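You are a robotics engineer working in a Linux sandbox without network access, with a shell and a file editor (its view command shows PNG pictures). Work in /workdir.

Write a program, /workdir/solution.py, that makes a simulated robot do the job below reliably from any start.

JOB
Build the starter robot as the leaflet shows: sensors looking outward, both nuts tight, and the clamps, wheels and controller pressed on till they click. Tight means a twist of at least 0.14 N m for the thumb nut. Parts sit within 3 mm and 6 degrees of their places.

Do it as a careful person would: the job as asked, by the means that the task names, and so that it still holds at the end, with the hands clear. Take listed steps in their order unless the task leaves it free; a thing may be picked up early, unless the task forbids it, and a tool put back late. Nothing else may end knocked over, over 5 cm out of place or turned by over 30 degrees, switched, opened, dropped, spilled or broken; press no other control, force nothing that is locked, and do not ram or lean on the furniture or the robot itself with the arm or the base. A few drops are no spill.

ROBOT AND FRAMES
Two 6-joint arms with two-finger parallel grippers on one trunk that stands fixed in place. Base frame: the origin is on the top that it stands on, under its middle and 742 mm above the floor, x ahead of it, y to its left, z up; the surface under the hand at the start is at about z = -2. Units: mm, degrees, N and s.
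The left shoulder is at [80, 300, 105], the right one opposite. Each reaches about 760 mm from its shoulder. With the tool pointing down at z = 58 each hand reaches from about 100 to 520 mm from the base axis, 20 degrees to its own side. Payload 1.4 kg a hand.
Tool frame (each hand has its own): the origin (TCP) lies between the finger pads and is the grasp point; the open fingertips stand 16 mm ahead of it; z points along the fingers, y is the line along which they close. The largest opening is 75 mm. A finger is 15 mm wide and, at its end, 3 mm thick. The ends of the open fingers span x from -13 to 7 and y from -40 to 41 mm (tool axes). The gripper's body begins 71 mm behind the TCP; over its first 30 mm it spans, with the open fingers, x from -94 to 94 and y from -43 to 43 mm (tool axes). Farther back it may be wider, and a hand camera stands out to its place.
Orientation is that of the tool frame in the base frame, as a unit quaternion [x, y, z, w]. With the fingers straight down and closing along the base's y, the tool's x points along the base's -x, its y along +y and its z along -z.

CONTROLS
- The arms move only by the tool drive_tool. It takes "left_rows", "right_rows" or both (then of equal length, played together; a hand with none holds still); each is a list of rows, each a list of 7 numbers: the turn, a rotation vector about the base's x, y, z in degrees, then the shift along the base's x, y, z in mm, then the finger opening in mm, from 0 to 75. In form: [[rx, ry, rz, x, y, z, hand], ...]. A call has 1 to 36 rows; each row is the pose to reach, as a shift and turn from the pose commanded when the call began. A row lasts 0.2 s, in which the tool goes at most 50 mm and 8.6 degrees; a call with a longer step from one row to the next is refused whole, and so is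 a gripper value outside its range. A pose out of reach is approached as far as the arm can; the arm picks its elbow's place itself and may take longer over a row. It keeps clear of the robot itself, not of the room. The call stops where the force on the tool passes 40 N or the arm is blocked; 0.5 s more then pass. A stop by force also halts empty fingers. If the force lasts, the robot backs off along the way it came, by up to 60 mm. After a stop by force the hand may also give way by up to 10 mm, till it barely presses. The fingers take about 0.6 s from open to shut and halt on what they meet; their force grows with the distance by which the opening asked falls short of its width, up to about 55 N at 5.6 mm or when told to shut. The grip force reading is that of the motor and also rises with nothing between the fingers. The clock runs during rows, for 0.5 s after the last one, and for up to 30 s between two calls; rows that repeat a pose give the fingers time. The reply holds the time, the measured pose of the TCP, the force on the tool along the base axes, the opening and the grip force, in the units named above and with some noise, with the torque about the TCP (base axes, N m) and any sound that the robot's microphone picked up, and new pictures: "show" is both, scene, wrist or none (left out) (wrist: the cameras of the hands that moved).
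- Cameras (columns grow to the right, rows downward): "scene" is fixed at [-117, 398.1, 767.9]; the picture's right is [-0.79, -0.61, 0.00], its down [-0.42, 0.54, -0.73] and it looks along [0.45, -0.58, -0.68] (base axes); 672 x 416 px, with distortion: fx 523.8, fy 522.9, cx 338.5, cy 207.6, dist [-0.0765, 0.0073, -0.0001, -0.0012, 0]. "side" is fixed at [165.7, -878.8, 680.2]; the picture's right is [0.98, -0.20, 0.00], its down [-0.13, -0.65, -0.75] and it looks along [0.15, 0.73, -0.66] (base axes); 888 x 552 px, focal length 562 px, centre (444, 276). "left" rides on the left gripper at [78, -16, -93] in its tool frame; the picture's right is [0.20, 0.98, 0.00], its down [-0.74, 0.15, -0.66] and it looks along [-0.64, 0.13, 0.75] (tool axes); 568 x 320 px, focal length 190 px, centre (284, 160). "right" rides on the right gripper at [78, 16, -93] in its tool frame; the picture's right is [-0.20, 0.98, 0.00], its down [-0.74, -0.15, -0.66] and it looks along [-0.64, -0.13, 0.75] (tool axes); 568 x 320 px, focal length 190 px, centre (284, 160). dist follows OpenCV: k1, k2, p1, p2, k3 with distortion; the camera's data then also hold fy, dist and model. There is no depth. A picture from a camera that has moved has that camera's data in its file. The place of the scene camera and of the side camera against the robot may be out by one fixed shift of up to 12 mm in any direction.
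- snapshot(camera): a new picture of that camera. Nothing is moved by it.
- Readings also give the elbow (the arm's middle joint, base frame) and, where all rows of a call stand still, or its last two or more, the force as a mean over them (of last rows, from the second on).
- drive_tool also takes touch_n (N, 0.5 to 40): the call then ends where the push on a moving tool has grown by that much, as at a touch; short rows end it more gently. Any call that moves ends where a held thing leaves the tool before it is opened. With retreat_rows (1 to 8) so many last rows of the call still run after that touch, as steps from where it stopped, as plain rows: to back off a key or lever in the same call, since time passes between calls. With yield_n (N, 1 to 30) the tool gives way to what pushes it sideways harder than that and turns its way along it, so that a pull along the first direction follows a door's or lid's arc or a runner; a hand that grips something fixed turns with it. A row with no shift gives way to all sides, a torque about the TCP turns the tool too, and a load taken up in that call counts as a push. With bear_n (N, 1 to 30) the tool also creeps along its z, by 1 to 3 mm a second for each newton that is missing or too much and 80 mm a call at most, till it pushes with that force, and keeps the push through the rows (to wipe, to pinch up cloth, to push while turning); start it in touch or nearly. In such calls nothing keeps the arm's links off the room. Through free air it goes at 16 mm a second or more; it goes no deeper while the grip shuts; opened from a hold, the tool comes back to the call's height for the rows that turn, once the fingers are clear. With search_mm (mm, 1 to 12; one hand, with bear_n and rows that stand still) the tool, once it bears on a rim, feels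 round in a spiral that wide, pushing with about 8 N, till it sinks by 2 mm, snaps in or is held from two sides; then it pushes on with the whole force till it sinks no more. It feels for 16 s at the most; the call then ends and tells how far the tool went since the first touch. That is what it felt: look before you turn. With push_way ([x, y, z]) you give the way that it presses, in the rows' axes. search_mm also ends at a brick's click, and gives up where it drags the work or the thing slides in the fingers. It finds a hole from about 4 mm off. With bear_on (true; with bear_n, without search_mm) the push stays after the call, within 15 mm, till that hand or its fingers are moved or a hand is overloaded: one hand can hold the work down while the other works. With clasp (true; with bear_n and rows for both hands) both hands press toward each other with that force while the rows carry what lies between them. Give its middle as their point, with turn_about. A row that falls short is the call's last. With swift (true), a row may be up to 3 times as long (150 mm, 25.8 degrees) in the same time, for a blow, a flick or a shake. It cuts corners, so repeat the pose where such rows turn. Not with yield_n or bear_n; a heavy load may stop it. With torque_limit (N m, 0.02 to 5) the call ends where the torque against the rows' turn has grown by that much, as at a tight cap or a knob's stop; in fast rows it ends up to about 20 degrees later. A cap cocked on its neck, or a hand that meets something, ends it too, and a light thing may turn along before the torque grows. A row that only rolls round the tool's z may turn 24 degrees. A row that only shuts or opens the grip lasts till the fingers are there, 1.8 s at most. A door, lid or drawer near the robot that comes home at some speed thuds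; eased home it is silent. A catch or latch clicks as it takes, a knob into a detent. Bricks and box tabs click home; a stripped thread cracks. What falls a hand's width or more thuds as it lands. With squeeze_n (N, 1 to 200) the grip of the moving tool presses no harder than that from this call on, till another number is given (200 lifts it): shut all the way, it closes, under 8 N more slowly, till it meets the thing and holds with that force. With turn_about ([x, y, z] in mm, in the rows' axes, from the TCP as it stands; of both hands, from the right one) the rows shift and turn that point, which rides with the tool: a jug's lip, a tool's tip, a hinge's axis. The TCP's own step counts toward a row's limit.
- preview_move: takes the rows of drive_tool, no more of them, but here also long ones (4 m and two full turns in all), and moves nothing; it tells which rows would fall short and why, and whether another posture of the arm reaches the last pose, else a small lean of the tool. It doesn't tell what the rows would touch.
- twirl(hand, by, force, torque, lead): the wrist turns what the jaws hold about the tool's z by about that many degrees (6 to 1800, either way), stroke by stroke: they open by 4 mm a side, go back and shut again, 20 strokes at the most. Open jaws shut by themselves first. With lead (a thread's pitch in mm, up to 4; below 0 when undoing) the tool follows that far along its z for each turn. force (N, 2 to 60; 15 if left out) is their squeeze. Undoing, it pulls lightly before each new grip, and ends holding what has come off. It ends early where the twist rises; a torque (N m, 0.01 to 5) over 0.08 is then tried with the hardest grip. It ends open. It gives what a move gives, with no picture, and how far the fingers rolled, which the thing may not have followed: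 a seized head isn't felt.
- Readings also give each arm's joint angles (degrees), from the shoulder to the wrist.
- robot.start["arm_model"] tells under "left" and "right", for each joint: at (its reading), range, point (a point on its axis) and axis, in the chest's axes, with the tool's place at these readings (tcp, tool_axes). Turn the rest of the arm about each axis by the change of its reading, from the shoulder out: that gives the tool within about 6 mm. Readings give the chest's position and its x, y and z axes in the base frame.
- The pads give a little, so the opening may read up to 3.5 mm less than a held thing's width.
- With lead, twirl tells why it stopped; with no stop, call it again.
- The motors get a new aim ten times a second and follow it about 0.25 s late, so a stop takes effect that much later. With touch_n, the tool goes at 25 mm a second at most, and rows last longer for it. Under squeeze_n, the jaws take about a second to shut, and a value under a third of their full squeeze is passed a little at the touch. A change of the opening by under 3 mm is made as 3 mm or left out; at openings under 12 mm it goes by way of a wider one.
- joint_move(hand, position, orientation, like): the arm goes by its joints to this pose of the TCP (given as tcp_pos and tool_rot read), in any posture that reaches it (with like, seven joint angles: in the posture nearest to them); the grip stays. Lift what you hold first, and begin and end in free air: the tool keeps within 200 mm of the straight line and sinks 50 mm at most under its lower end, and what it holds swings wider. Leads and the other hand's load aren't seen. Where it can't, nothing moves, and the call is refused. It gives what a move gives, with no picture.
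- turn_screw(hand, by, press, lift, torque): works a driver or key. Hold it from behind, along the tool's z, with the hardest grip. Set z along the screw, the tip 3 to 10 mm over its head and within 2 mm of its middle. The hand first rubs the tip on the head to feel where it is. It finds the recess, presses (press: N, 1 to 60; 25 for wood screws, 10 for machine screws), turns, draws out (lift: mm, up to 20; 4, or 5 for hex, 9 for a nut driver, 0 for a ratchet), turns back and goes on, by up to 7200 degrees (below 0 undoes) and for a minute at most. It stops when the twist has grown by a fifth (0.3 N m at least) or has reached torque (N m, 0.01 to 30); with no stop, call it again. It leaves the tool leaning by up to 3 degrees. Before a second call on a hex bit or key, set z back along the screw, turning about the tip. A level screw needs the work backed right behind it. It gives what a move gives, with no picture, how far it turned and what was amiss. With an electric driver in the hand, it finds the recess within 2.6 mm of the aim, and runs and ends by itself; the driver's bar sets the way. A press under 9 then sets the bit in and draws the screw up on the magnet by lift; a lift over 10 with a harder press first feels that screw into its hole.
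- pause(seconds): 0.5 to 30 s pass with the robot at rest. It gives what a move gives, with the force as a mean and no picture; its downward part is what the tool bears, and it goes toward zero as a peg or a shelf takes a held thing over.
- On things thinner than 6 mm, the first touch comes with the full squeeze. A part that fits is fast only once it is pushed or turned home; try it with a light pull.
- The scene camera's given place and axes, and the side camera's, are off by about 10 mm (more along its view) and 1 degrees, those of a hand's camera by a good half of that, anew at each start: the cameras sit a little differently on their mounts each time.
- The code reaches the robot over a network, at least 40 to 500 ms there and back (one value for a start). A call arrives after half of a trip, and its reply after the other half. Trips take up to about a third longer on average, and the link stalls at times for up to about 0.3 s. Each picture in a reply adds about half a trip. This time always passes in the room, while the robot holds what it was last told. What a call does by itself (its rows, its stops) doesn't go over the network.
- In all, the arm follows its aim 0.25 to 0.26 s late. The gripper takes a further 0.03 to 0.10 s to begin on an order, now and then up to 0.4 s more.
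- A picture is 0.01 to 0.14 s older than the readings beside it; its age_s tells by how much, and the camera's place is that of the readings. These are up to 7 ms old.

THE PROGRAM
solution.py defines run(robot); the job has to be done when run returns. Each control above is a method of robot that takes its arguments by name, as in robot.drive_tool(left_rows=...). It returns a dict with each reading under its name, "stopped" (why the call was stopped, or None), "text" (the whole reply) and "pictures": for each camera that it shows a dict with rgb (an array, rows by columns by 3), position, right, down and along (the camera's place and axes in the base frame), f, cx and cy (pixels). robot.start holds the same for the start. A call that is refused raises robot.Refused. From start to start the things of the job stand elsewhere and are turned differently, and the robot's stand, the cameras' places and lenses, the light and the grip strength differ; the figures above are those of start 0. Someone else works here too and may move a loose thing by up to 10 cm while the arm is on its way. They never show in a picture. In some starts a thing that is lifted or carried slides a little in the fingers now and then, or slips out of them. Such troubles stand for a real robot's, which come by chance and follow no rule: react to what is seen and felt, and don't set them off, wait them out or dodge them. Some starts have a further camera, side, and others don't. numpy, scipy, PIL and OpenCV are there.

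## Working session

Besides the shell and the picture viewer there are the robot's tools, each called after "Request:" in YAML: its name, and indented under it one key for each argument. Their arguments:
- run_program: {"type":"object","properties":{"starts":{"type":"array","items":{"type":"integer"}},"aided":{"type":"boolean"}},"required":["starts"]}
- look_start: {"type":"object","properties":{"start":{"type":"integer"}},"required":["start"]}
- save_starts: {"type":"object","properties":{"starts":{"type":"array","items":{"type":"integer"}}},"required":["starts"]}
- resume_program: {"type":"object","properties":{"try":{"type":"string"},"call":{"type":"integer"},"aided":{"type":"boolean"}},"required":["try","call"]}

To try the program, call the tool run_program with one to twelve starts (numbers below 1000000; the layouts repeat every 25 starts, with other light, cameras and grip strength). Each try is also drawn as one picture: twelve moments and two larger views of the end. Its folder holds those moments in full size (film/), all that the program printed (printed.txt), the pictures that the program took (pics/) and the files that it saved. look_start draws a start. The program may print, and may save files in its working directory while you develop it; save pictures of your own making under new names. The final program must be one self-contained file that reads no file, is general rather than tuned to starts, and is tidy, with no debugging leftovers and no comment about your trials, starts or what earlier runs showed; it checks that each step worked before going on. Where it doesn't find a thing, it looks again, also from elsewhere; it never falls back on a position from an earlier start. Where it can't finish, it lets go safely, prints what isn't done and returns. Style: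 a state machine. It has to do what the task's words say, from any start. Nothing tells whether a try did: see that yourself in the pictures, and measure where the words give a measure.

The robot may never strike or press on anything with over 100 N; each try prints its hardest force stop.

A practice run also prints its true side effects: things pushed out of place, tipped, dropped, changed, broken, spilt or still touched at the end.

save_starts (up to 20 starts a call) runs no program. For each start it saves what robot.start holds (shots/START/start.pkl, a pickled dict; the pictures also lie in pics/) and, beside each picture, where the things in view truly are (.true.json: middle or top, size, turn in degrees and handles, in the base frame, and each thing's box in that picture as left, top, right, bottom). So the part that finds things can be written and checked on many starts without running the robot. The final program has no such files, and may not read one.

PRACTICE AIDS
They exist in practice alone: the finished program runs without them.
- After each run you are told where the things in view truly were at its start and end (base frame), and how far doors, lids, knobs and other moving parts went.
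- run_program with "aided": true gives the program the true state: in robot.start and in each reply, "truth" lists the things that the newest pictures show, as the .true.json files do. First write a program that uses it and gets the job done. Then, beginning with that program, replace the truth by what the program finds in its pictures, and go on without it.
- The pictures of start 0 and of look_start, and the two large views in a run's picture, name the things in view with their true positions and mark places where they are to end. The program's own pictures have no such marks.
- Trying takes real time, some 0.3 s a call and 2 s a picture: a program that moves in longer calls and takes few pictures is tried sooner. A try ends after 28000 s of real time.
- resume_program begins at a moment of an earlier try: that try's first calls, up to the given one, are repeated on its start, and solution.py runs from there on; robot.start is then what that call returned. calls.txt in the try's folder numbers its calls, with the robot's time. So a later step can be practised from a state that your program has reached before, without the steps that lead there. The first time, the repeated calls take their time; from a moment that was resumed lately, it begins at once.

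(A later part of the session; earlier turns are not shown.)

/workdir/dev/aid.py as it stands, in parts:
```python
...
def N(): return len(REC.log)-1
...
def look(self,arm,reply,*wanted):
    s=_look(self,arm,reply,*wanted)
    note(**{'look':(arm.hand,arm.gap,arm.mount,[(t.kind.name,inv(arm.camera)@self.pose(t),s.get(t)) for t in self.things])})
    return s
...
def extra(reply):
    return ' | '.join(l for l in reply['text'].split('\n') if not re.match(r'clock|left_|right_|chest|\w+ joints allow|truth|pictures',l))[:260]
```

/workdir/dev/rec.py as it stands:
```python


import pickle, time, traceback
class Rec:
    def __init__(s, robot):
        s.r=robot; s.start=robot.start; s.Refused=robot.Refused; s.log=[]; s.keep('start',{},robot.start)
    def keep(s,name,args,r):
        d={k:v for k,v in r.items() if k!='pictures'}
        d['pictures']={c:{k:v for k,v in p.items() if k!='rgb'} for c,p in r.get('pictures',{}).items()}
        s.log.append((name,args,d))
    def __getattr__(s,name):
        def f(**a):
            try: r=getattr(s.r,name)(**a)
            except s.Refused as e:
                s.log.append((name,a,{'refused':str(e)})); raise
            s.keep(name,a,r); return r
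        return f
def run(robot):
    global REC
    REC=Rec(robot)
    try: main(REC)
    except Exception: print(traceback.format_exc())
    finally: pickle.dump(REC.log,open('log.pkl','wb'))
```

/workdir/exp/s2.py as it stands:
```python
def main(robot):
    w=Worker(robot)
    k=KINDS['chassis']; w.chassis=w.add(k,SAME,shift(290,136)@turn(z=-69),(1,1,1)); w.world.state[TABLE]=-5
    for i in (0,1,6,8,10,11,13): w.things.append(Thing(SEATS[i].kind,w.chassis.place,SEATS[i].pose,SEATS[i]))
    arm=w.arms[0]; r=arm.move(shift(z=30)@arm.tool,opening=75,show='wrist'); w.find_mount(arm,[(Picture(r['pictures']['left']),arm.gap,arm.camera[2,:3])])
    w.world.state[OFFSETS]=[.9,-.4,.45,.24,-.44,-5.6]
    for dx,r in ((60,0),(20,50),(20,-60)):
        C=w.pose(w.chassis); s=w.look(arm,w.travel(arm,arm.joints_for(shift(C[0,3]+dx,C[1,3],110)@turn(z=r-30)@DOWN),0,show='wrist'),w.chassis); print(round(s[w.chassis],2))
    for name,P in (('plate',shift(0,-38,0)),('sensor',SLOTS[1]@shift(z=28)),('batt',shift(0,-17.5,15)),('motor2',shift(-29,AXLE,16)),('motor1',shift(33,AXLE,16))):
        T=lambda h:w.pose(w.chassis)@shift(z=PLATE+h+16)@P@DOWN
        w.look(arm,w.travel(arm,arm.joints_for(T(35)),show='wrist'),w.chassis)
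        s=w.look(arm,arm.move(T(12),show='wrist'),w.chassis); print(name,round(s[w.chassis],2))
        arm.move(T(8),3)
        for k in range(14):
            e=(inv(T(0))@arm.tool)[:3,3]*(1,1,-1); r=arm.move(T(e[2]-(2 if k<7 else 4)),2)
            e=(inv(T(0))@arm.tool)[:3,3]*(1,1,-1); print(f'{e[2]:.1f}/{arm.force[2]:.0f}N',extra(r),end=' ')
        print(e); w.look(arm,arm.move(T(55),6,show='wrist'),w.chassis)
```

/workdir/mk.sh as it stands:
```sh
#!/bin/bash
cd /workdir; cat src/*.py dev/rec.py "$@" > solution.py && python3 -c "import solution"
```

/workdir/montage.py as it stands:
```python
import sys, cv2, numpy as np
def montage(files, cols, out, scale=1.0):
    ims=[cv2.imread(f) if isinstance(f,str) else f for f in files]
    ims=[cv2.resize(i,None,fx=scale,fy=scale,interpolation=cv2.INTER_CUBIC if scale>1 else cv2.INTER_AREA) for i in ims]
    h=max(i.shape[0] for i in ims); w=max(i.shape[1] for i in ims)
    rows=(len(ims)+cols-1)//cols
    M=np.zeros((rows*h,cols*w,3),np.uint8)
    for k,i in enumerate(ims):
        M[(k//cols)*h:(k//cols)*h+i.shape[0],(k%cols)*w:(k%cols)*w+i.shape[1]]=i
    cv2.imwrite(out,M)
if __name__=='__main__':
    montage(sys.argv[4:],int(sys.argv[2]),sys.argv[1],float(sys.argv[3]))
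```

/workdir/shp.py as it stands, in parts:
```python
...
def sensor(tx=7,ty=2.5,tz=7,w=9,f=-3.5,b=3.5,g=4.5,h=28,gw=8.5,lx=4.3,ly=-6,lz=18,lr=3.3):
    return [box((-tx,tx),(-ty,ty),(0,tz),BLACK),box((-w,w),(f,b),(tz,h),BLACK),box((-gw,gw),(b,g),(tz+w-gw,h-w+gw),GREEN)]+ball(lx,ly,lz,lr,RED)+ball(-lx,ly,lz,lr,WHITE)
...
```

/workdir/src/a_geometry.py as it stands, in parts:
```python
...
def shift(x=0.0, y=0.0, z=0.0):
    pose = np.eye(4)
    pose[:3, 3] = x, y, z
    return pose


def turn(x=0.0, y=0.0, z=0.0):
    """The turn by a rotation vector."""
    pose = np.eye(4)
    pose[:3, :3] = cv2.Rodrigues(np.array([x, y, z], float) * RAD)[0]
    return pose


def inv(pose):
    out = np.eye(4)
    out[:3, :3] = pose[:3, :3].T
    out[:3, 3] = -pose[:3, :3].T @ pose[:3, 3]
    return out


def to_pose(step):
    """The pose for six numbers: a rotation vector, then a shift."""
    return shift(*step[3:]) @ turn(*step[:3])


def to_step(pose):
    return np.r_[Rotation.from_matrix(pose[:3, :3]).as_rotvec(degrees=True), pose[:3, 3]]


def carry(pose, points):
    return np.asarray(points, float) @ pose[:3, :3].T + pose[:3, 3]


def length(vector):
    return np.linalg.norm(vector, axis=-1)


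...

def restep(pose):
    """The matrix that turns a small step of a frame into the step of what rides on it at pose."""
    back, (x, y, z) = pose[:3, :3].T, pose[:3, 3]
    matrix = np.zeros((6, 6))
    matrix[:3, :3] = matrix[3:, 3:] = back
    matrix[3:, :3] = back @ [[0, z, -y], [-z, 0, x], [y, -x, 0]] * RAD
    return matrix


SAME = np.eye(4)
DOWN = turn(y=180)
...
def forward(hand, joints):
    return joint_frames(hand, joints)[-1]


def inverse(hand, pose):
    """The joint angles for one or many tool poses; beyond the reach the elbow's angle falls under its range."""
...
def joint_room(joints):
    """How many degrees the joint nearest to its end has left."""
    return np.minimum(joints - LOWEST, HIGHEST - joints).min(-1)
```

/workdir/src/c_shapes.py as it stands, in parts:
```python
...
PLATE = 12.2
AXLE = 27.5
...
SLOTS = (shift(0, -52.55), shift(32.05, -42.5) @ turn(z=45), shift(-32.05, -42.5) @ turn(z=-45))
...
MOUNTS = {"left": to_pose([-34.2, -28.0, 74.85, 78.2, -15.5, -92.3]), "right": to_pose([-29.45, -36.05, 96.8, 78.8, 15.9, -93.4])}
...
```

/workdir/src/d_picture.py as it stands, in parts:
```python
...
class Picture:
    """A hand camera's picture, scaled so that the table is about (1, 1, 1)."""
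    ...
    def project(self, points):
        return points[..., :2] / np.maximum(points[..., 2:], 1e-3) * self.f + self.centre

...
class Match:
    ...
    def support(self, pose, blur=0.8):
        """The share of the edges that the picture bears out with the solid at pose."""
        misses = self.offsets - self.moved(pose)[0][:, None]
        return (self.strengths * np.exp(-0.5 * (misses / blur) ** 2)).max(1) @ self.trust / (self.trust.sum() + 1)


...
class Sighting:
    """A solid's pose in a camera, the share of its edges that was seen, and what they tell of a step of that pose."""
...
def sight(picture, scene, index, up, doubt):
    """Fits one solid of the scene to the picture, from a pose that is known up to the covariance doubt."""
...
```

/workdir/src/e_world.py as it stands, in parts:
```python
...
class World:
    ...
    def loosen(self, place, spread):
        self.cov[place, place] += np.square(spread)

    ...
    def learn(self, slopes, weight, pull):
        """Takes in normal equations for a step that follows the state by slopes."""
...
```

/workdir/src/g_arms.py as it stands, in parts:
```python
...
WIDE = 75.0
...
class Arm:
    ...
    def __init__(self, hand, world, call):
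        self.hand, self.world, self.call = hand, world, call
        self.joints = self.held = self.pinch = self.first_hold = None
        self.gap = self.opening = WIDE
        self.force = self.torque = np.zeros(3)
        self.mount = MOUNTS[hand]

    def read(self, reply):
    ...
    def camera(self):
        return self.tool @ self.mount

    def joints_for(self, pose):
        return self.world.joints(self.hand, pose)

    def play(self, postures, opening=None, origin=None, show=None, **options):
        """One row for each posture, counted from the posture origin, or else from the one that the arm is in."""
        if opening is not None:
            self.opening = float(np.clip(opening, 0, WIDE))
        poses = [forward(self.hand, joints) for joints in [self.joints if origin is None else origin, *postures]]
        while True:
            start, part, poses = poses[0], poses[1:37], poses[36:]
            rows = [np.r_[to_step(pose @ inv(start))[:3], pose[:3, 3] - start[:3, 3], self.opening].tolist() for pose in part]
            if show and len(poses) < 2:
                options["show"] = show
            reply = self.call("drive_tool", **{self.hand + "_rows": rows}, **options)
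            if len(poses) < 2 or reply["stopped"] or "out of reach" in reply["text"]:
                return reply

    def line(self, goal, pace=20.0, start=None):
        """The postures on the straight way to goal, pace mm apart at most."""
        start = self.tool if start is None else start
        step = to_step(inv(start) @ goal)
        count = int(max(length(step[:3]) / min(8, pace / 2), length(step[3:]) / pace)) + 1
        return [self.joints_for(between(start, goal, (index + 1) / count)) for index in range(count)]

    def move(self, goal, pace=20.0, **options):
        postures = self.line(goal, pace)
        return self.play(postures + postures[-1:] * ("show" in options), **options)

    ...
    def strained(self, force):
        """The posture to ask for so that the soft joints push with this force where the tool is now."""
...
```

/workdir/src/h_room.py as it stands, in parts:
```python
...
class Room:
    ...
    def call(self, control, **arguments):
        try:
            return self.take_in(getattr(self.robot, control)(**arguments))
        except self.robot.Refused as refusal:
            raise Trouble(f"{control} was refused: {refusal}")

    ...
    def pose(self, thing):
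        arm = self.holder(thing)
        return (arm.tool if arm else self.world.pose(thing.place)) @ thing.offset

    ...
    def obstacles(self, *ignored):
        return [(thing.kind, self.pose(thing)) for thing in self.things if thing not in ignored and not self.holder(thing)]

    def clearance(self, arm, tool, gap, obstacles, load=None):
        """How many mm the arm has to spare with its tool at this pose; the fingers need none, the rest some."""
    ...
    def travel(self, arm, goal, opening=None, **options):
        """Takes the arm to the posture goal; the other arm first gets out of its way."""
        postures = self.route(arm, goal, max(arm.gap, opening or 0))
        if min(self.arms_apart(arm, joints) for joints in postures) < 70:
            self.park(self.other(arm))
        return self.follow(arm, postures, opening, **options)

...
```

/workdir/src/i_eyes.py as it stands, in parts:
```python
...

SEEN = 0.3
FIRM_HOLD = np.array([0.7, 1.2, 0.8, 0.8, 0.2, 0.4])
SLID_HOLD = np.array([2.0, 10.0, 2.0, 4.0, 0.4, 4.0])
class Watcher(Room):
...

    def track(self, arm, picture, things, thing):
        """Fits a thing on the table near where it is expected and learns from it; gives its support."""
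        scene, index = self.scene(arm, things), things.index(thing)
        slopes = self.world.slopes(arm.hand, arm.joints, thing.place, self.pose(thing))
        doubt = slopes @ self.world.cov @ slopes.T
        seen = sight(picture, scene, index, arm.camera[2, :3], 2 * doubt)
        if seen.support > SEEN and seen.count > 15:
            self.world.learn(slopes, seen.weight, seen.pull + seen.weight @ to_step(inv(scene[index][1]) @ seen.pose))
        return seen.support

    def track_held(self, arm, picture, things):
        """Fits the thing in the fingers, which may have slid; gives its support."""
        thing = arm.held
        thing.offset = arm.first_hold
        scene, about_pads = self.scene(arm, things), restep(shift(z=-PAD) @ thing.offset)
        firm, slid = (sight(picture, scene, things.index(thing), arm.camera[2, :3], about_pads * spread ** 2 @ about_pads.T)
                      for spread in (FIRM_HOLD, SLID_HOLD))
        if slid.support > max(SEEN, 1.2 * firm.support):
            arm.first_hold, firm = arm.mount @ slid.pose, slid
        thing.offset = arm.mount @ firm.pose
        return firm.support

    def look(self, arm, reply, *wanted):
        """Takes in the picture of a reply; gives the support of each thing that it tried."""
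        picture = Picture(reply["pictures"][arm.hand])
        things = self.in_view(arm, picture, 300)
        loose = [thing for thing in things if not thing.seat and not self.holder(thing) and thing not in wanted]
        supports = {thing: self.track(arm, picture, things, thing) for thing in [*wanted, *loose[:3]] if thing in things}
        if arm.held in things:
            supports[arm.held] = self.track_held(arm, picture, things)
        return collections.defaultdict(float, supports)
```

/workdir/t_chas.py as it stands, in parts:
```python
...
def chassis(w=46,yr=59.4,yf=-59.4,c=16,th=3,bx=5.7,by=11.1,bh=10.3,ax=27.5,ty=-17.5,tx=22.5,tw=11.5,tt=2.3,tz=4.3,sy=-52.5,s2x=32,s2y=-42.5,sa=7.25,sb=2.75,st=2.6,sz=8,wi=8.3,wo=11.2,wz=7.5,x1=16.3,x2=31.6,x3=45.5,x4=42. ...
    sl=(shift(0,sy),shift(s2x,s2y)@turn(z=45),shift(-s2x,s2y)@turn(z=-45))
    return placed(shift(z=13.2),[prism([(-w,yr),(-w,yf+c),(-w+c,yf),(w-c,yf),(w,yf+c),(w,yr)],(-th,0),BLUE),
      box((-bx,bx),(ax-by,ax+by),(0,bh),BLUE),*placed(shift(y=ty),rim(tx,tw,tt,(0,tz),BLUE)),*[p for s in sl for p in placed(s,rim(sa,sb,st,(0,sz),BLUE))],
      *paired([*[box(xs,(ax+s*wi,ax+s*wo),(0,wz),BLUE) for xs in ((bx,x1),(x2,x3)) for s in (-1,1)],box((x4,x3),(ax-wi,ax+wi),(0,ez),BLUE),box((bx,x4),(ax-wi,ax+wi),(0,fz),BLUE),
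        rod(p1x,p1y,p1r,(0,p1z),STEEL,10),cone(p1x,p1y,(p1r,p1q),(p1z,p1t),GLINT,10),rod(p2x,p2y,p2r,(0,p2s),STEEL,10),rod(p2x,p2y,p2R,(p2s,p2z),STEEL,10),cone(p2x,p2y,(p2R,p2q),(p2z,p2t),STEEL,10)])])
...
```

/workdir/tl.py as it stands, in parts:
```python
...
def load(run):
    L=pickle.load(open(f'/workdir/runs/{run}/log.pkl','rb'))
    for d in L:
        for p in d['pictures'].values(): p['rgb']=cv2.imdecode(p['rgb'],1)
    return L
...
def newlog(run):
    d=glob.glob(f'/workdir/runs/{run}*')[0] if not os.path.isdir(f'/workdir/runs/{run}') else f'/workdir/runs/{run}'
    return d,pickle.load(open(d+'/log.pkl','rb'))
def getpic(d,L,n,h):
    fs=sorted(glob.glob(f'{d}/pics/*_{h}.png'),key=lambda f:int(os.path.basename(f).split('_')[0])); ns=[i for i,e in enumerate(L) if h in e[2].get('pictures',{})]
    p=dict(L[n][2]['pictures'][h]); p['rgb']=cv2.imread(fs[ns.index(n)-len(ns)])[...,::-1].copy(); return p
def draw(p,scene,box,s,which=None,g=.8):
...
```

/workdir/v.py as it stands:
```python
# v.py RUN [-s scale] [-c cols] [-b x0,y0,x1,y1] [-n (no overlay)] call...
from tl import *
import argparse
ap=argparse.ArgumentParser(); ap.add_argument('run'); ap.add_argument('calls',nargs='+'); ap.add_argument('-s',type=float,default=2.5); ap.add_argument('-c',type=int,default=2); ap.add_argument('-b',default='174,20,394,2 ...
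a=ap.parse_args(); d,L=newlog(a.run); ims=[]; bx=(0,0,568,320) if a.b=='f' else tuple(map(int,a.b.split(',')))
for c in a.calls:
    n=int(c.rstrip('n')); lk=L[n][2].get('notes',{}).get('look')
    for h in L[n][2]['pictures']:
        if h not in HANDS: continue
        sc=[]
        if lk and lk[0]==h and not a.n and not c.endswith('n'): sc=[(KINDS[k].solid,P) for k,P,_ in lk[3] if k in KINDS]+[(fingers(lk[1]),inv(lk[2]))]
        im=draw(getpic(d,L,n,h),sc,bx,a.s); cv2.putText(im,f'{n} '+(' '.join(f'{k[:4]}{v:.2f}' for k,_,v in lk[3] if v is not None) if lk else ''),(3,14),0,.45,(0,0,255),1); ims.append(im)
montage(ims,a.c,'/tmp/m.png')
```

Request:
resume_program:
  try: "015_start8"
  call: 133

```text
start 8: the program ran to its end; ended at 417 s after 94 calls; force stops 1, the hardest at 44 N; side effects: none; picture: runs/017_start8/film.png
truly, at the start (base frame, mm): robot chassis middle [294.0, 136.0, 20.0], turned -70.0 degrees; square motor middle [323.0, 251.0, 3.0], turned 122.0 degrees; square motor middle [327.0, 24.0, 3.0], turned 90.0 degrees; spacer middle [433.0, 205.0, 7.0], turned 178.0 degrees; spacer middle [292.0, 44.0, 7.0], turned -46.0 degrees; spacer middle [112.0, 150.0, 7.0], turned 34.0 degrees; spacer middle [231.0, -297.0, 7.0], turned -31.0 degrees; deck board middle [403.0, 392.0, 12.0], turned -81.0 degrees; yellow battery middle [243.0, 293.0, 3.0], turned 134.0 degrees; wall sensor middle [140.0, -64.0, 9.0], turned -148.0 degrees; wall sensor middle [185.0, 40.0, 9.0], turned -169.0 degrees; wall sensor middle [354.0, -236.0, 9.0], turned 10.0 degrees; motor clamp middle [374.0, 497.0, 2.0], turned -141.0 degrees; drive wheel middle [313.0, 367.0, 19.0], turned -89.0 degrees; thumb nut middle [356.0, -43.0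, 3.0], turned 20.0 degrees; motor clamp middle [387.0, 238.0, 2.0], turned -178.0 degrees
truly, at the end (base frame, mm): robot chassis middle [283.0, 129.0, 20.0], turned -69.0 degrees; square motor middle [297.0, 168.0, 17.0], turned 146.0 degrees; square motor middle [319.0, 109.0, 18.0], turned -69.0 degrees; spacer middle [298.0, 106.0, 19.0], turned 20.0 degrees; spacer middle [279.0, 155.0, 19.0], turned -25.0 degrees; spacer middle [316.0, 177.0, 19.0], turned -149.0 degrees; spacer middle [231.0, -297.0, 7.0], turned -31.0 degrees; deck board middle [403.0, 392.0, 12.0], turned -81.0 degrees; yellow battery middle [268.0, 123.0, 18.0], turned 107.0 degrees; wall sensor middle [140.0, -64.0, 9.0], turned -148.0 degrees; wall sensor middle [253.0, 83.0, 25.0], turned -26.0 degrees; wall sensor middle [354.0, -236.0, 9.0], turned 10.0 degrees; motor clamp middle [374.0, 497.0, 2.0], turned -141.0 degrees; drive wheel middle [313.0, 367.0, 19.0], turned -89.0 degrees; thumb nut middle [356.0, -43.0, 3.0], turned 20.0 degrees; motor clamp middle [387.0, 238.0, 2.0], turned -178.0 degrees
0.6
0.6
0.6
plate 0.54
8.0/1N  7.8/5N  7.5/5N  6.2/5N  5.5/6N  5.3/7N  5.2/7N  4.9/11N  4.4/14N  4.3/15N  4.0/19N  3.7/23N  3.5/26N  3.2/28N  [ 0.9 -0.2  3.2]
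sensor 0.09
5.3/0N  3.7/0N  0.2/-0N  -0.4/0N  -2.0/0N  -3.7/1N  -5.9/1N  -8.2/1N  -13.2/0N  -16.5/1N  -18.1/2N  -22.0/5N  -22.5/5N  -22.6/8N  [ -0.6  -1.4 -22.6]
batt 0.06
6.4/0N  5.0/1N  3.0/0N  1.2/1N  0.4/1N  0.3/3N  0.1/7N  -0.0/7N  -0.4/10N  -0.6/14N  -0.8/15N  -0.9/20N  -1.1/21N  -9.4/-0N stops so far: 1, the hardest at 44 N | stopped in row 3 (left hand): the force on the tool passed its limit at 44 N (the readings are from after the stop); the commanded pose is now the measured one [ 1.2  3.9 -9.4]
motor2 0.11
7.5/5N stops so far: 1, the hardest at 44 N 7.5/4N stops so far: 1, the hardest at 44 N 7.8/6N stops so far: 1, the hardest at 44 N 7.7/7N stops so far: 1, the hardest at 44 N 7.5/8N stops so far: 1, the hardest at 44 N 7.1/9N stops so far: 1, the hardest at 44 N 7.0/11N stops so far: 1, the hardest at 44 N 6.9/13N stops so far: 1, the hardest at 44 N 6.7/15N stops so far: 1, the hardest at 44 N 6.4/18N stops so far: 1, the hardest at 44 N 6.2/19N stops so far: 1, the hardest at 44 N 6.1/22N stops so far: 1, the hardest at 44 N 5.9/26N stops so far: 1, the hardest at 44 N 5.1/28N stops so far: 1, the hardest at 44 N [ 0.9 -0.1  5.1]
motor1 0.12
5.9/-0N stops so far: 1, the hardest at 44 N 3.7/0N stops so far: 1, the hardest at 44 N 1.3/1N stops so far: 1, the hardest at 44 N -1.8/-0N stops so far: 1, the hardest at 44 N -2.4/1N stops so far: 1, the hardest at 44 N -3.6/0N stops so far: 1, the hardest at 44 N -5.0/-0N stops so far: 1, the hardest at 44 N -5.8/3N stops so far: 1, the hardest at 44 N -6.3/6N stops so far: 1, the hardest at 44 N -6.7/6N stops so far: 1, the hardest at 44 N -7.3/9N stops so far: 1, the hardest at 44 N -7.8/10N stops so far: 1, the hardest at 44 N -8.1/11N stops so far: 1, the hardest at 44 N -8.6/14N stops so far: 1, the hardest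 at 44 N [-0.1  0.5 -8.6]
```

```bash
cd /workdir && python3 - <<'E'
s=open('src/i_eyes.py').read()
a=s.index('    def track(self'); b=s.index('    def track_held')
s=s[:a]+'''    def track(self, arm, picture, things, thing, nudges=NUDGES[:1]):
        """Fits a thing on the table where it is expected, or else as if nudged, and learns from it; gives its support."""
        scene, index = self.scene(arm, things), things.index(thing)
        slopes = self.world.slopes(arm.hand, arm.joints, thing.place, self.pose(thing))
        doubt, own = slopes @ self.world.cov @ slopes.T, slopes[:, thing.place]
        best, best_nudge = Sighting(SAME), nudges[0]
        for nudge in nudges:
            seen = sight(picture, scene, index, arm.camera[2, :3], 2 * doubt + own * nudge ** 2 @ own.T)
            if seen.count > 15 and seen.support > 1.12 * best.support:
                best, best_nudge = seen, nudge
            if best.support > WELL_SEEN:
                break
        if best.support > SEEN:
            self.world.loosen(thing.place, best_nudge)
            self.world.learn(slopes, best.weight, best.pull + best.weight @ to_step(inv(scene[index][1]) @ best.pose))
        return best.support

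'''+s[b:]
s=s.replace('SEEN = 0.3\n','SEEN, WELL_SEEN = 0.3, 0.5\nNUDGES = np.array([(0, 0, 0), (2, 2, 2), (7, 7, 5)])\n')
s=s.replace("""supports = {thing: self.track(arm, picture, things, thing) for thing in [*wanted, *loose[:3]] if thing in things}""",
"""supports = {thing: self.track(arm, picture, things, thing, NUDGES if thing in wanted else NUDGES[:1])
                    for thing in [*wanted, *loose[:3]] if thing in things}""").replace("thing, nudges=NUDGES[:1])","thing, nudges)")
open('src/i_eyes.py','w').write(s)
s=open('dev/aid.py').read().replace("truth|pictures","truth|pictures|stops so far"); open('dev/aid.py','w').write(s)
s=open('exp/s2.py').read()
a=s.index("    for name,P in")
s=s[:a]+'''    for name,P in (('sensor',SLOTS[1]@shift(z=28)),('motor2',shift(-29,AXLE,16)),('motor1',shift(33,AXLE,16)),('batt',shift(0,-17.5,15)),('block',shift(0,AXLE,9.5)@turn(z=90))):
        T=lambda h:w.pose(w.chassis)@shift(z=PLATE+h+16)@P@DOWN
        w.look(arm,w.travel(arm,arm.joints_for(T(35)),show='wrist'),w.chassis)
        s=w.look(arm,arm.move(T(14),show='wrist'),w.chassis); print(name,round(s[w.chassis],2))
        arm.move(T(8 if name=='sensor' else 5),3)
        for k in range(14):
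            e=(inv(T(0))@arm.tool)[:3,3]*(1,1,-1); r=arm.move(T(e[2]-2),2) if arm.force[2]<4 else arm.play([arm.strained((0,0,-4))])
            e=(inv(T(0))@arm.tool)[:3,3]*(1,1,-1); print(f'{e[2]:.1f}/{arm.force[2]:.0f}N',extra(r),end=' ')
            if arm.force[2]>22: break
        print(e); w.look(arm,arm.move(T(55),6,show='wrist'),w.chassis)
'''
open('exp/s2.py','w').write(s)
E
./mk.sh dev/aid.py exp/s2.py && echo ok
```

```text
ok
```

Request:
resume_program:
  try: "015_start8"
  call: 133

```text
start 8: the program ran to its end; ended at 404 s after 86 calls; force stops 1, the hardest at 40 N; side effects: none; picture: runs/018_start8/film.png
truly, at the start (base frame, mm): robot chassis middle [294.0, 136.0, 20.0], turned -70.0 degrees; square motor middle [323.0, 251.0, 3.0], turned 122.0 degrees; square motor middle [327.0, 24.0, 3.0], turned 90.0 degrees; spacer middle [433.0, 205.0, 7.0], turned 178.0 degrees; spacer middle [292.0, 44.0, 7.0], turned -46.0 degrees; spacer middle [112.0, 150.0, 7.0], turned 34.0 degrees; spacer middle [231.0, -297.0, 7.0], turned -31.0 degrees; deck board middle [403.0, 392.0, 12.0], turned -81.0 degrees; yellow battery middle [243.0, 293.0, 3.0], turned 134.0 degrees; wall sensor middle [140.0, -64.0, 9.0], turned -148.0 degrees; wall sensor middle [185.0, 40.0, 9.0], turned -169.0 degrees; wall sensor middle [354.0, -236.0, 9.0], turned 10.0 degrees; motor clamp middle [374.0, 497.0, 2.0], turned -141.0 degrees; drive wheel middle [313.0, 367.0, 19.0], turned -89.0 degrees; thumb nut middle [356.0, -43.0, 3.0], turned 20.0 degrees; motor clamp middle [387.0, 238.0, 2.0], turned -178.0 degrees
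truly, at the end (base frame, mm): robot chassis middle [298.0, 159.0, 20.0], turned -84.0 degrees; square motor middle [322.0, 193.0, 17.0], turned 117.0 degrees; square motor middle [329.0, 131.0, 18.0], turned -84.0 degrees; spacer middle [307.0, 134.0, 19.0], turned 6.0 degrees; spacer middle [302.0, 186.0, 19.0], turned -24.0 degrees; spacer middle [343.0, 197.0, 19.0], turned -130.0 degrees; spacer middle [231.0, -297.0, 7.0], turned -31.0 degrees; deck board middle [403.0, 392.0, 12.0], turned -81.0 degrees; yellow battery middle [281.0, 158.0, 15.0], turned 96.0 degrees; wall sensor middle [140.0, -64.0, 9.0], turned -148.0 degrees; wall sensor middle [257.0, 121.0, 21.0], turned -40.0 degrees; wall sensor middle [354.0, -236.0, 9.0], turned 10.0 degrees; motor clamp middle [374.0, 497.0, 2.0], turned -141.0 degrees; drive wheel middle [313.0, 367.0, 19.0], turned -89.0 degrees; thumb nut middle [356.0, -43.0, 3.0], turned 20.0 degrees; motor clamp middle [387.0, 238.0, 2.0], turned -178.0 degrees
0.59
0.57
0.59
sensor 0.52
5.7/0N  5.6/2N  5.5/4N  5.4/7N  4.1/8N  2.9/9N  1.4/11N  -0.3/13N  -1.6/15N  -2.7/19N  -3.8/21N  -6.6/22N  [ -3.5 -17.9  -6.6]
motor2 0.21
3.4/1N  0.9/1N  -0.2/1N  -2.5/0N  -4.6/0N  -7.2/-0N  -9.5/-0N  -11.4/0N  -13.3/0N  -14.4/1N  -15.7/2N  -15.8/3N  -15.9/5N  -16.0/8N  [ -0.3  -0.3 -16. ]
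motor1 0.05
2.3/0N  -0.2/0N  -1.9/1N  -2.9/0N  -5.5/1N  -7.0/1N  -9.8/-1N  -12.6/1N  -14.8/3N  -14.9/2N  -15.0/3N  -15.2/4N  -15.9/3N  -18.6/3N  [ -1.1  -0.1 -18.6]
batt 0.22
11.9/8N  11.1/11N  10.7/12N  10.3/17N  9.9/21N  -8.2/-0N stopped in row 1 (left hand): the force on the tool passed its limit at 40 N (the readings are from after the stop); the commanded pose is now the measured one -9.5/3N  -9.7/3N  -9.9/6N  -10.0/9N  -10.3/10N  -10.6/13N  -10.9/16N  -11.0/20N  [ -2.2   0.  -11. ]
block 0.11
7.8/4N  7.4/6N  7.3/9N  7.0/13N  6.7/14N  6.4/18N  6.0/22N  5.9/25N  [-1.8 -0.1  5.9]
```

```bash
cd /workdir && cat > lg.py <<'E'
from tl import *
d,L=newlog(sys.argv[1]); h=sys.argv[4] if len(sys.argv)>4 else None
np.set_printoptions(precision=1)
for n in range(int(sys.argv[2]),min(int(sys.argv[3])+1,len(L))):
    nm,a,r=L[n]; hh=h or a.get('hand') or ('left' if 'left_rows' in a else 'right')
    if hh+'_tcp_pos' not in r: print(n,nm,r.get('refused','')); continue
    rows=a.get(hh+'_rows',[[0]*7])
    print(n,hh[0],len(rows),np.array(rows[-1][3:]),{k:v for k,v in a.items() if 'rows' not in k and k!='show'} or '','P'*('show' in a),r[hh+'_tcp_pos'],r[hh+'_force'],r[hh+'_finger_gap'],' | '.join(l for l in r['text'].split('\n') if not re.match(r'clock|left_|right_|chest|\w+ joints allow|truth|pictures|stops so',l))[:200])
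E
python3 lg.py 018 6 20; python3 v.py 018 6 20 -c 2 -s 2.2 && echo done
```

```text
6 l 3 [ -1.    0.1 -21.9   0. ]  P [262.9, 88.5, 68.9] [-0.6, -0.1, 1.1] 0.0 
7 l 3 [ 0.   0.2 -8.5  0. ]   [262.9, 88.9, 59.5] [0.4, -0.7, 1.0] 0.0 
8 l 2 [ 0.  -0.2 -2.   0. ]   [262.3, 89.2, 58.2] [-0.9, -0.1, 0.2] 0.0 
9 l 2 [ 0.6 -0.5 -2.1  0. ]   [262.5, 88.9, 58.0] [-0.3, 0.7, 1.8] 0.0 
10 l 2 [ 0.4 -0.2 -2.   0. ]   [263.1, 88.9, 57.9] [1.0, -0.8, 3.5] 0.0 
11 l 2 [-0.2 -0.2 -2.   0. ]   [262.9, 88.5, 57.8] [1.6, -1.8, 7.0] 0.0 
12 l 1 [ 1.5  0.  -5.4  0. ]   [263.0, 88.0, 56.6] [0.6, 0.3, 8.4] 0.0 
13 l 1 [ 1.4  0.1 -5.4  0. ]   [263.5, 87.3, 55.4] [0.0, 0.0, 9.2] 0.0 
14 l 1 [ 1.3  0.1 -5.4  0. ]   [264.9, 85.3, 53.8] [-1.9, 0.1, 10.9] 0.0 
15 l 1 [ 1.2  0.3 -5.4  0. ]   [267.0, 79.8, 52.1] [-1.2, -0.6, 12.9] 0.0 
16 l 1 [ 0.8  0.8 -5.5  0. ]   [265.2, 78.8, 50.8] [-1.0, -1.0, 15.0] 0.0 
17 l 1 [ 1.1  0.7 -5.6  0. ]   [264.4, 77.1, 49.7] [-1.2, -0.6, 18.9] 0.0 
18 l 1 [ 1.1  0.8 -5.6  0. ]   [262.9, 75.0, 48.6] [-2.0, -1.7, 20.6] 0.0 
19 l 1 [ 1.2  1.  -5.6  0. ]   [258.7, 70.6, 45.8] [-3.8, -3.3, 22.1] 0.0 
20 l 12 [ 5.  18.7 61.8  0. ]  P [277.4, 109.2, 65.5] [0.4, 0.1, 0.1] 0.0 
done
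```

View /tmp/m.png

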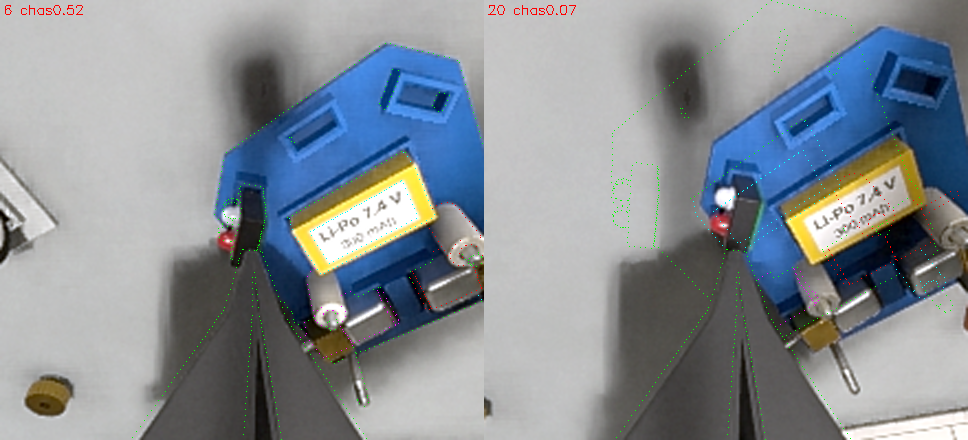

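```bash
cd /workdir
python3 - <<'E'
s=open('src/g_arms.py').read()
a=s.index('    def play(self'); b=s.index('    def line(self')
s=s[:a]+'''    def play(self, postures, opening=None, show=None, **options):
        """One row for each posture. Rows count from where the tool is, so what it falls short adds up in lag."""
        if opening is not None:
            self.opening = float(np.clip(opening, 0, WIDE))
        poses = [forward(self.hand, joints) for joints in [self.joints, *postures]]
        while len(poses) > 1:
            start, part, poses = poses[0], poses[1:37], poses[36:]
            rows = [np.r_[apart(start, pose), self.opening].tolist() for pose in part]
            if show and len(poses) < 2:
                options["show"] = show
            reply = self.call("drive_tool", **{self.hand + "_rows": rows}, **options)
            if reply["stopped"] or "out of reach" in reply["text"]:
                self.lag = np.zeros(6)
                return reply
        self.lag = self.lag + apart(forward(self.hand, self.joints), part[-1])
        return reply

    def ease(self, lag, **options):
        """Takes back the push that has built up since the command led the tool by lag."""
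        step, pose = lag - self.lag, forward(self.hand, self.joints)
        shares = np.linspace(0, 1, int(max(length(step[3:]) / 6, length(step[:3]) / 3)) + 2)[1:]
        return self.play([inverse(self.hand, moved(pose, step * share)) for share in shares], **options)

'''+s[b:]
s=s.replace("self.mount = MOUNTS[hand]","self.mount, self.lag = MOUNTS[hand], np.zeros(6)")
open('src/g_arms.py','w').write(s)
s=open('src/a_geometry.py').read()
s=s.replace('''def restep(''','''def apart(a, b):
    """The turn and the shift from a to b, in the axes that both are given in."""
    return np.r_[to_step(b @ inv(a))[:3], b[:3, 3] - a[:3, 3]]


def moved(pose, step):
    """The pose turned about its own origin and shifted, in the axes that it is given in."""
    return shift(*pose[:3, 3]) @ to_pose(step) @ shift(*-pose[:3, 3]) @ pose


def restep(''')
open('src/a_geometry.py','w').write(s)
s=open('exp/s2.py').read()
a=s.index("    for name,P in")
s=s[:a]+'''    for name,P in (('motor2',shift(-24,AXLE,16)),('batt',shift(0,-17.5,15)),('block',shift(0,AXLE,9.5)@turn(z=90)),('motor1',shift(33,AXLE,17)),('sensor',SLOTS[1]@shift(z=32))):
        T=lambda h:w.pose(w.chassis)@shift(z=PLATE+h+16)@P@DOWN
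        w.look(arm,w.travel(arm,arm.joints_for(T(35)),show='wrist'),w.chassis)
        s=w.look(arm,arm.move(T(14),show='wrist'),w.chassis); print(name,round(s[w.chassis],2))
        arm.move(T(5),3); lag=arm.lag
        for k in range(16):
            e=(inv(T(0))@arm.tool)[:3,3]*(1,1,-1); r=arm.move(T(e[2]-(1 if name=='sensor' else 1.7)),2)
            e=(inv(T(0))@arm.tool)[:3,3]*(1,1,-1); print(f'{e[2]:.1f}/{length(e[:2]):.1f}/{arm.force[2]:.0f}N',extra(r),end=' ')
            if arm.force[2]>14 or length(e[:2])>3: break
        arm.ease(lag); w.world.loosen(w.chassis.place,(.5,.5,.5))
        print(e); w.look(arm,arm.move(T(45),6,show='wrist'),w.chassis)
    C=w.pose(w.chassis)
    for r in (-100,-70,-30,20,60):
      for x in (40,70,100,130):
        P=shift(*carry(C,(0,0,25)))@turn(z=r)@shift(x=-x)@turn(y=-44)@DOWN
        q=arm.joints_for(P)
        if joint_room(q)<3 or w.clearance(arm,P,75,w.obstacles())<5: continue
        s=w.look(arm,w.travel(arm,q,75,show='wrist'),w.chassis); print(N(),r,x,round(s[w.chassis],2)); break
'''
open('exp/s2.py','w').write(s)
E
./mk.sh dev/aid.py exp/s2.py && echo ok
```

```text
ok
```

Request:
resume_program:
  try: "015_start8"
  call: 133

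```text
start 8: the program ran to its end; ended at 423 s after 109 calls; force stops 1, the hardest at 40 N; side effects: sr wheel is still touched; picture: runs/019_start8/film.png
truly, at the start (base frame, mm): robot chassis middle [294.0, 136.0, 20.0], turned -70.0 degrees; square motor middle [323.0, 251.0, 3.0], turned 122.0 degrees; square motor middle [327.0, 24.0, 3.0], turned 90.0 degrees; spacer middle [433.0, 205.0, 7.0], turned 178.0 degrees; spacer middle [292.0, 44.0, 7.0], turned -46.0 degrees; spacer middle [112.0, 150.0, 7.0], turned 34.0 degrees; spacer middle [231.0, -297.0, 7.0], turned -31.0 degrees; deck board middle [403.0, 392.0, 12.0], turned -81.0 degrees; yellow battery middle [243.0, 293.0, 3.0], turned 134.0 degrees; wall sensor middle [140.0, -64.0, 9.0], turned -148.0 degrees; wall sensor middle [185.0, 40.0, 9.0], turned -169.0 degrees; wall sensor middle [354.0, -236.0, 9.0], turned 10.0 degrees; motor clamp middle [374.0, 497.0, 2.0], turned -141.0 degrees; drive wheel middle [313.0, 367.0, 19.0], turned -89.0 degrees; thumb nut middle [356.0, -43.0, 3.0], turned 20.0 degrees; motor clamp middle [387.0, 238.0, 2.0], turned -178.0 degrees
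truly, at the end (base frame, mm): robot chassis middle [290.0, 136.0, 20.0], turned -68.0 degrees; square motor middle [304.0, 176.0, 15.0], turned -158.0 degrees; square motor middle [327.0, 117.0, 15.0], turned 20.0 degrees; spacer middle [305.0, 115.0, 19.0], turned 21.0 degrees; spacer middle [287.0, 163.0, 19.0], turned -25.0 degrees; spacer middle [323.0, 185.0, 19.0], turned -148.0 degrees; spacer middle [231.0, -297.0, 7.0], turned -31.0 degrees; deck board middle [403.0, 392.0, 12.0], turned -81.0 degrees; yellow battery middle [274.0, 130.0, 15.0], turned 110.0 degrees; wall sensor middle [140.0, -64.0, 9.0], turned -148.0 degrees; wall sensor middle [261.0, 89.0, 26.0], turned -24.0 degrees; wall sensor middle [354.0, -236.0, 9.0], turned 10.0 degrees; motor clamp middle [374.0, 497.0, 2.0], turned -141.0 degrees; drive wheel middle [241.0, 331.0, 20.0], turned -91.0 degrees; thumb nut middle [356.0, -43.0, 3.0], turned 20.0 degrees; motor clamp middle [387.0, 238.0, 2.0], turned -178.0 degrees
0.61
0.59
0.57
motor2 0.55
3.3/1.1/-0N  2.4/0.6/1N  2.3/0.4/2N  2.0/0.8/3N  1.1/1.0/5N  0.1/0.4/5N  -0.2/0.5/5N  -0.4/0.3/8N  -0.3/0.5/7N  -0.5/0.3/9N  -0.6/0.7/11N  -0.3/0.7/12N  -0.6/0.5/13N  -0.6/0.3/14N  -0.7/0.4/14N  [-0.2  0.4 -0.7]
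batt 0.55
2.4/0.7/-0N  0.8/0.4/0N  0.7/0.5/1N  0.7/0.2/3N  0.5/0.2/4N  0.4/0.3/5N  0.2/0.5/6N  0.1/0.3/6N  0.0/0.3/8N  -0.1/0.4/10N  -0.1/0.3/12N  -0.2/0.2/12N  -0.2/0.3/14N  -0.2/0.3/14N  -0.5/0.4/14N  [ 0.   0.4 -0.5]
block 0.57
1.4/0.8/0N  1.6/0.8/2N  1.4/1.1/3N  1.5/0.8/3N  1.2/0.6/4N  1.2/0.7/6N  0.8/0.9/5N  0.8/0.7/7N  0.7/0.8/8N  0.6/0.7/8N  0.6/0.7/10N  0.5/0.6/10N  0.3/0.5/12N  0.4/0.9/13N  0.3/0.8/14N  0.1/0.3/15N  [0.1 0.3 0.1]
motor1 0.58
3.4/0.7/0N  2.5/0.7/2N  2.4/1.0/3N  2.3/0.7/3N  2.4/0.9/5N  2.2/0.7/5N  2.2/0.3/6N  2.2/0.5/7N  2.1/0.3/7N  1.9/0.6/8N  1.7/1.3/8N  1.4/1.3/10N  1.4/1.1/12N  1.2/1.1/11N  1.1/0.9/12N  1.1/0.9/13N  [-0.8  0.5  1.1]
sensor 0.55
4.1/1.5/0N  2.6/0.9/0N  2.1/0.1/2N  2.0/0.1/2N  1.9/0.5/1N  1.8/0.1/2N  1.7/0.2/2N  1.7/0.1/3N  1.6/0.4/6N  1.6/0.3/3N  1.6/0.2/4N  1.5/0.1/4N  1.4/1.0/7N  1.1/0.3/8N  0.7/0.3/7N  0.6/0.3/7N  [-0.2 -0.1  0.6]
108 -100 100 0.51
Traceback (most recent call last):
  File "solution.py", line 1146, in run
    try: main(REC)
         ~~~~^^^^^
  File "solution.py", line 1194, in main
    s=w.look(arm,w.travel(arm,q,75,show='wrist'),w.chassis); print(N(),r,x,round(s[w.chassis],2)); break
                 ~~~~~~~~^^^^^^^^^^^^^^^^^^^^^^^
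  File "solution.py", line 899, in travel
    return self.follow(arm, postures, opening, **options)
           ~~~~~~~~~~~^^^^^^^^^^^^^^^^^^^^^^^^^^^^^^^^^^^
  File "solution.py", line 904, in follow
    raise Trouble(f"the {arm.hand} arm did not arrive")
<run_path>.Trouble: the left arm did not arrive
```

```bash
cd /workdir && python3 v.py 019 108 108n -c 2 -s 3.6 -b 180,30,400,140 && echo done
```

```text
done
```

View /tmp/m.png

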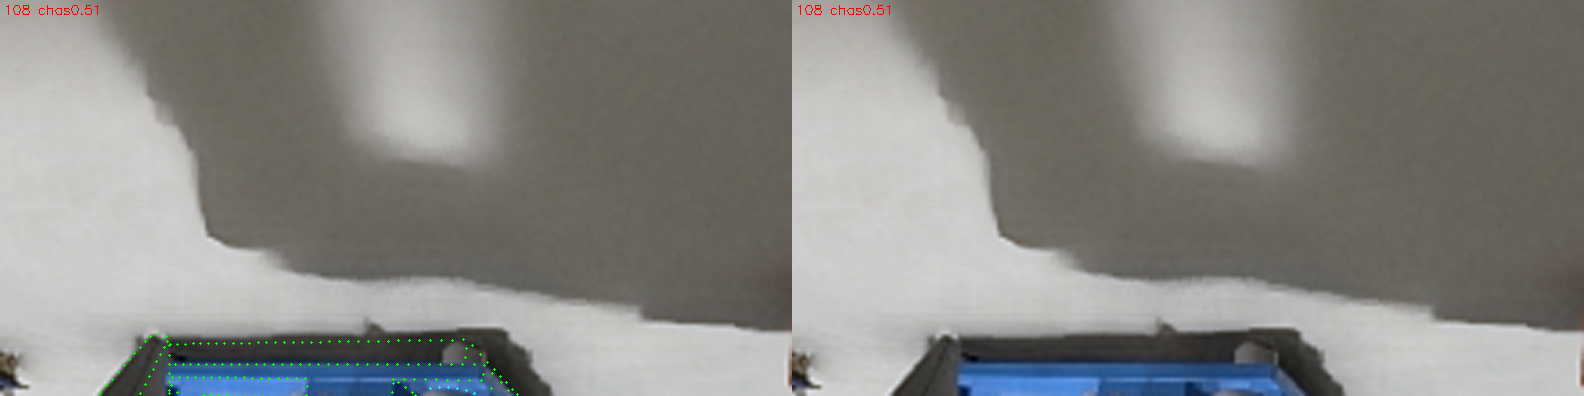

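```bash
cd /workdir && cat > t_v2.py <<'E'
from tl import *
d,L=newlog('019'); p=getpic(d,L,108,'left'); lk=L[108][2]['notes']['look']; T=lk[3][0][1]; pic=Picture(p)
im=draw(p,[],(190,110,350,170),8,g=.45)
for x in (-40,-30,0,30,40):
  for y in (-50,-40,-30,0,40,50):
    q=(pic.project(carry(T,(x,y,0)))+.5-(190,110))*8
    cv2.circle(im,tuple(int(v) for v in q),2,(0,0,255),-1)
    if x==-40: cv2.putText(im,str(y),(int(q[0]),int(q[1])-8),0,.5,(0,0,255))
print(inv(T)[:3,3])
d,L=newlog('016'); 
montage([im,np.hstack([draw(getpic(d,L,n,'left'),[],b,4,g=.45) for n,b in ((5,(240,0,400,70)),(6,(200,0,360,70)))])],1,'/tmp/m.png')
E
python3 t_v2.py
```

```text
[-185.09  100.08   48.07]
```

View /tmp/m.png

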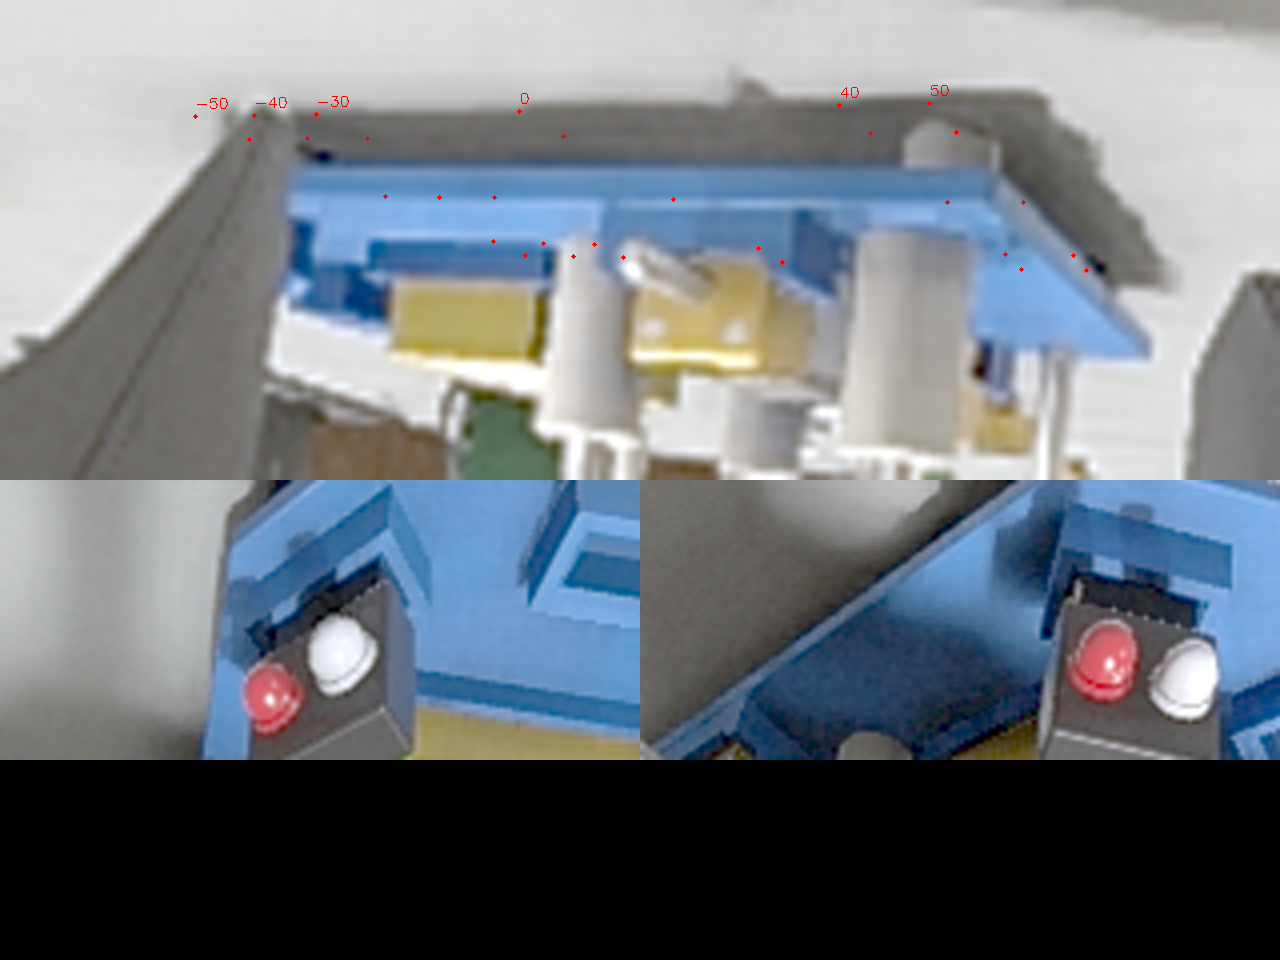

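```bash
cd /workdir
cat > t_v2.py <<'E'
from tl import *
import json
ims=[]
col={'robot chassis':(255,100,0),'square motor':(0,140,160),'spacer':(150,150,150),'deck board':(0,180,0),'yellow battery':(0,220,255),'wall sensor':(0,0,255),'motor clamp':(0,120,255),'drive wheel':(0,0,0),'thumb nut':(200,0,200)}
for s in range(50):
    im=np.full((150,310,3),255,np.uint8); P=lambda x,y:(int(155-y/6.5),int(128-x/6.5))
    for y in (300,-300): cv2.circle(im,P(60,y),int(470/6.5),(220,220,220),1); cv2.circle(im,P(60,y),8,(200,200,200),-1)
    cv2.circle(im,P(0,0),9,(200,200,200),-1)
    for t in json.load(open(f'shots/{s}/pics/000_scene.true.json'))['things']:
        if t['name'] in ('robot chassis','deck board'):
            T=shift(*t['centre'])@turn(z=t['yaw']); a,b=np.array(t['size'][:2])/2
            cv2.fillPoly(im,[np.array([P(*carry(T,(x,y,0))[:2]) for x,y in ((a,b),(-a,b),(-a,-b),(a,-b))])],col[t['name']])
        else: cv2.circle(im,P(*t['centre'][:2]),2,col[t['name']],-1)
    cv2.putText(im,str(s),(2,14),0,.5,(0,0,0)); cv2.rectangle(im,(0,0),(309,149),(0,0,0)); ims.append(im)
montage(ims[:40],5,'/tmp/m.png')
E
python3 t_v2.py
```

```text
(no output)
```

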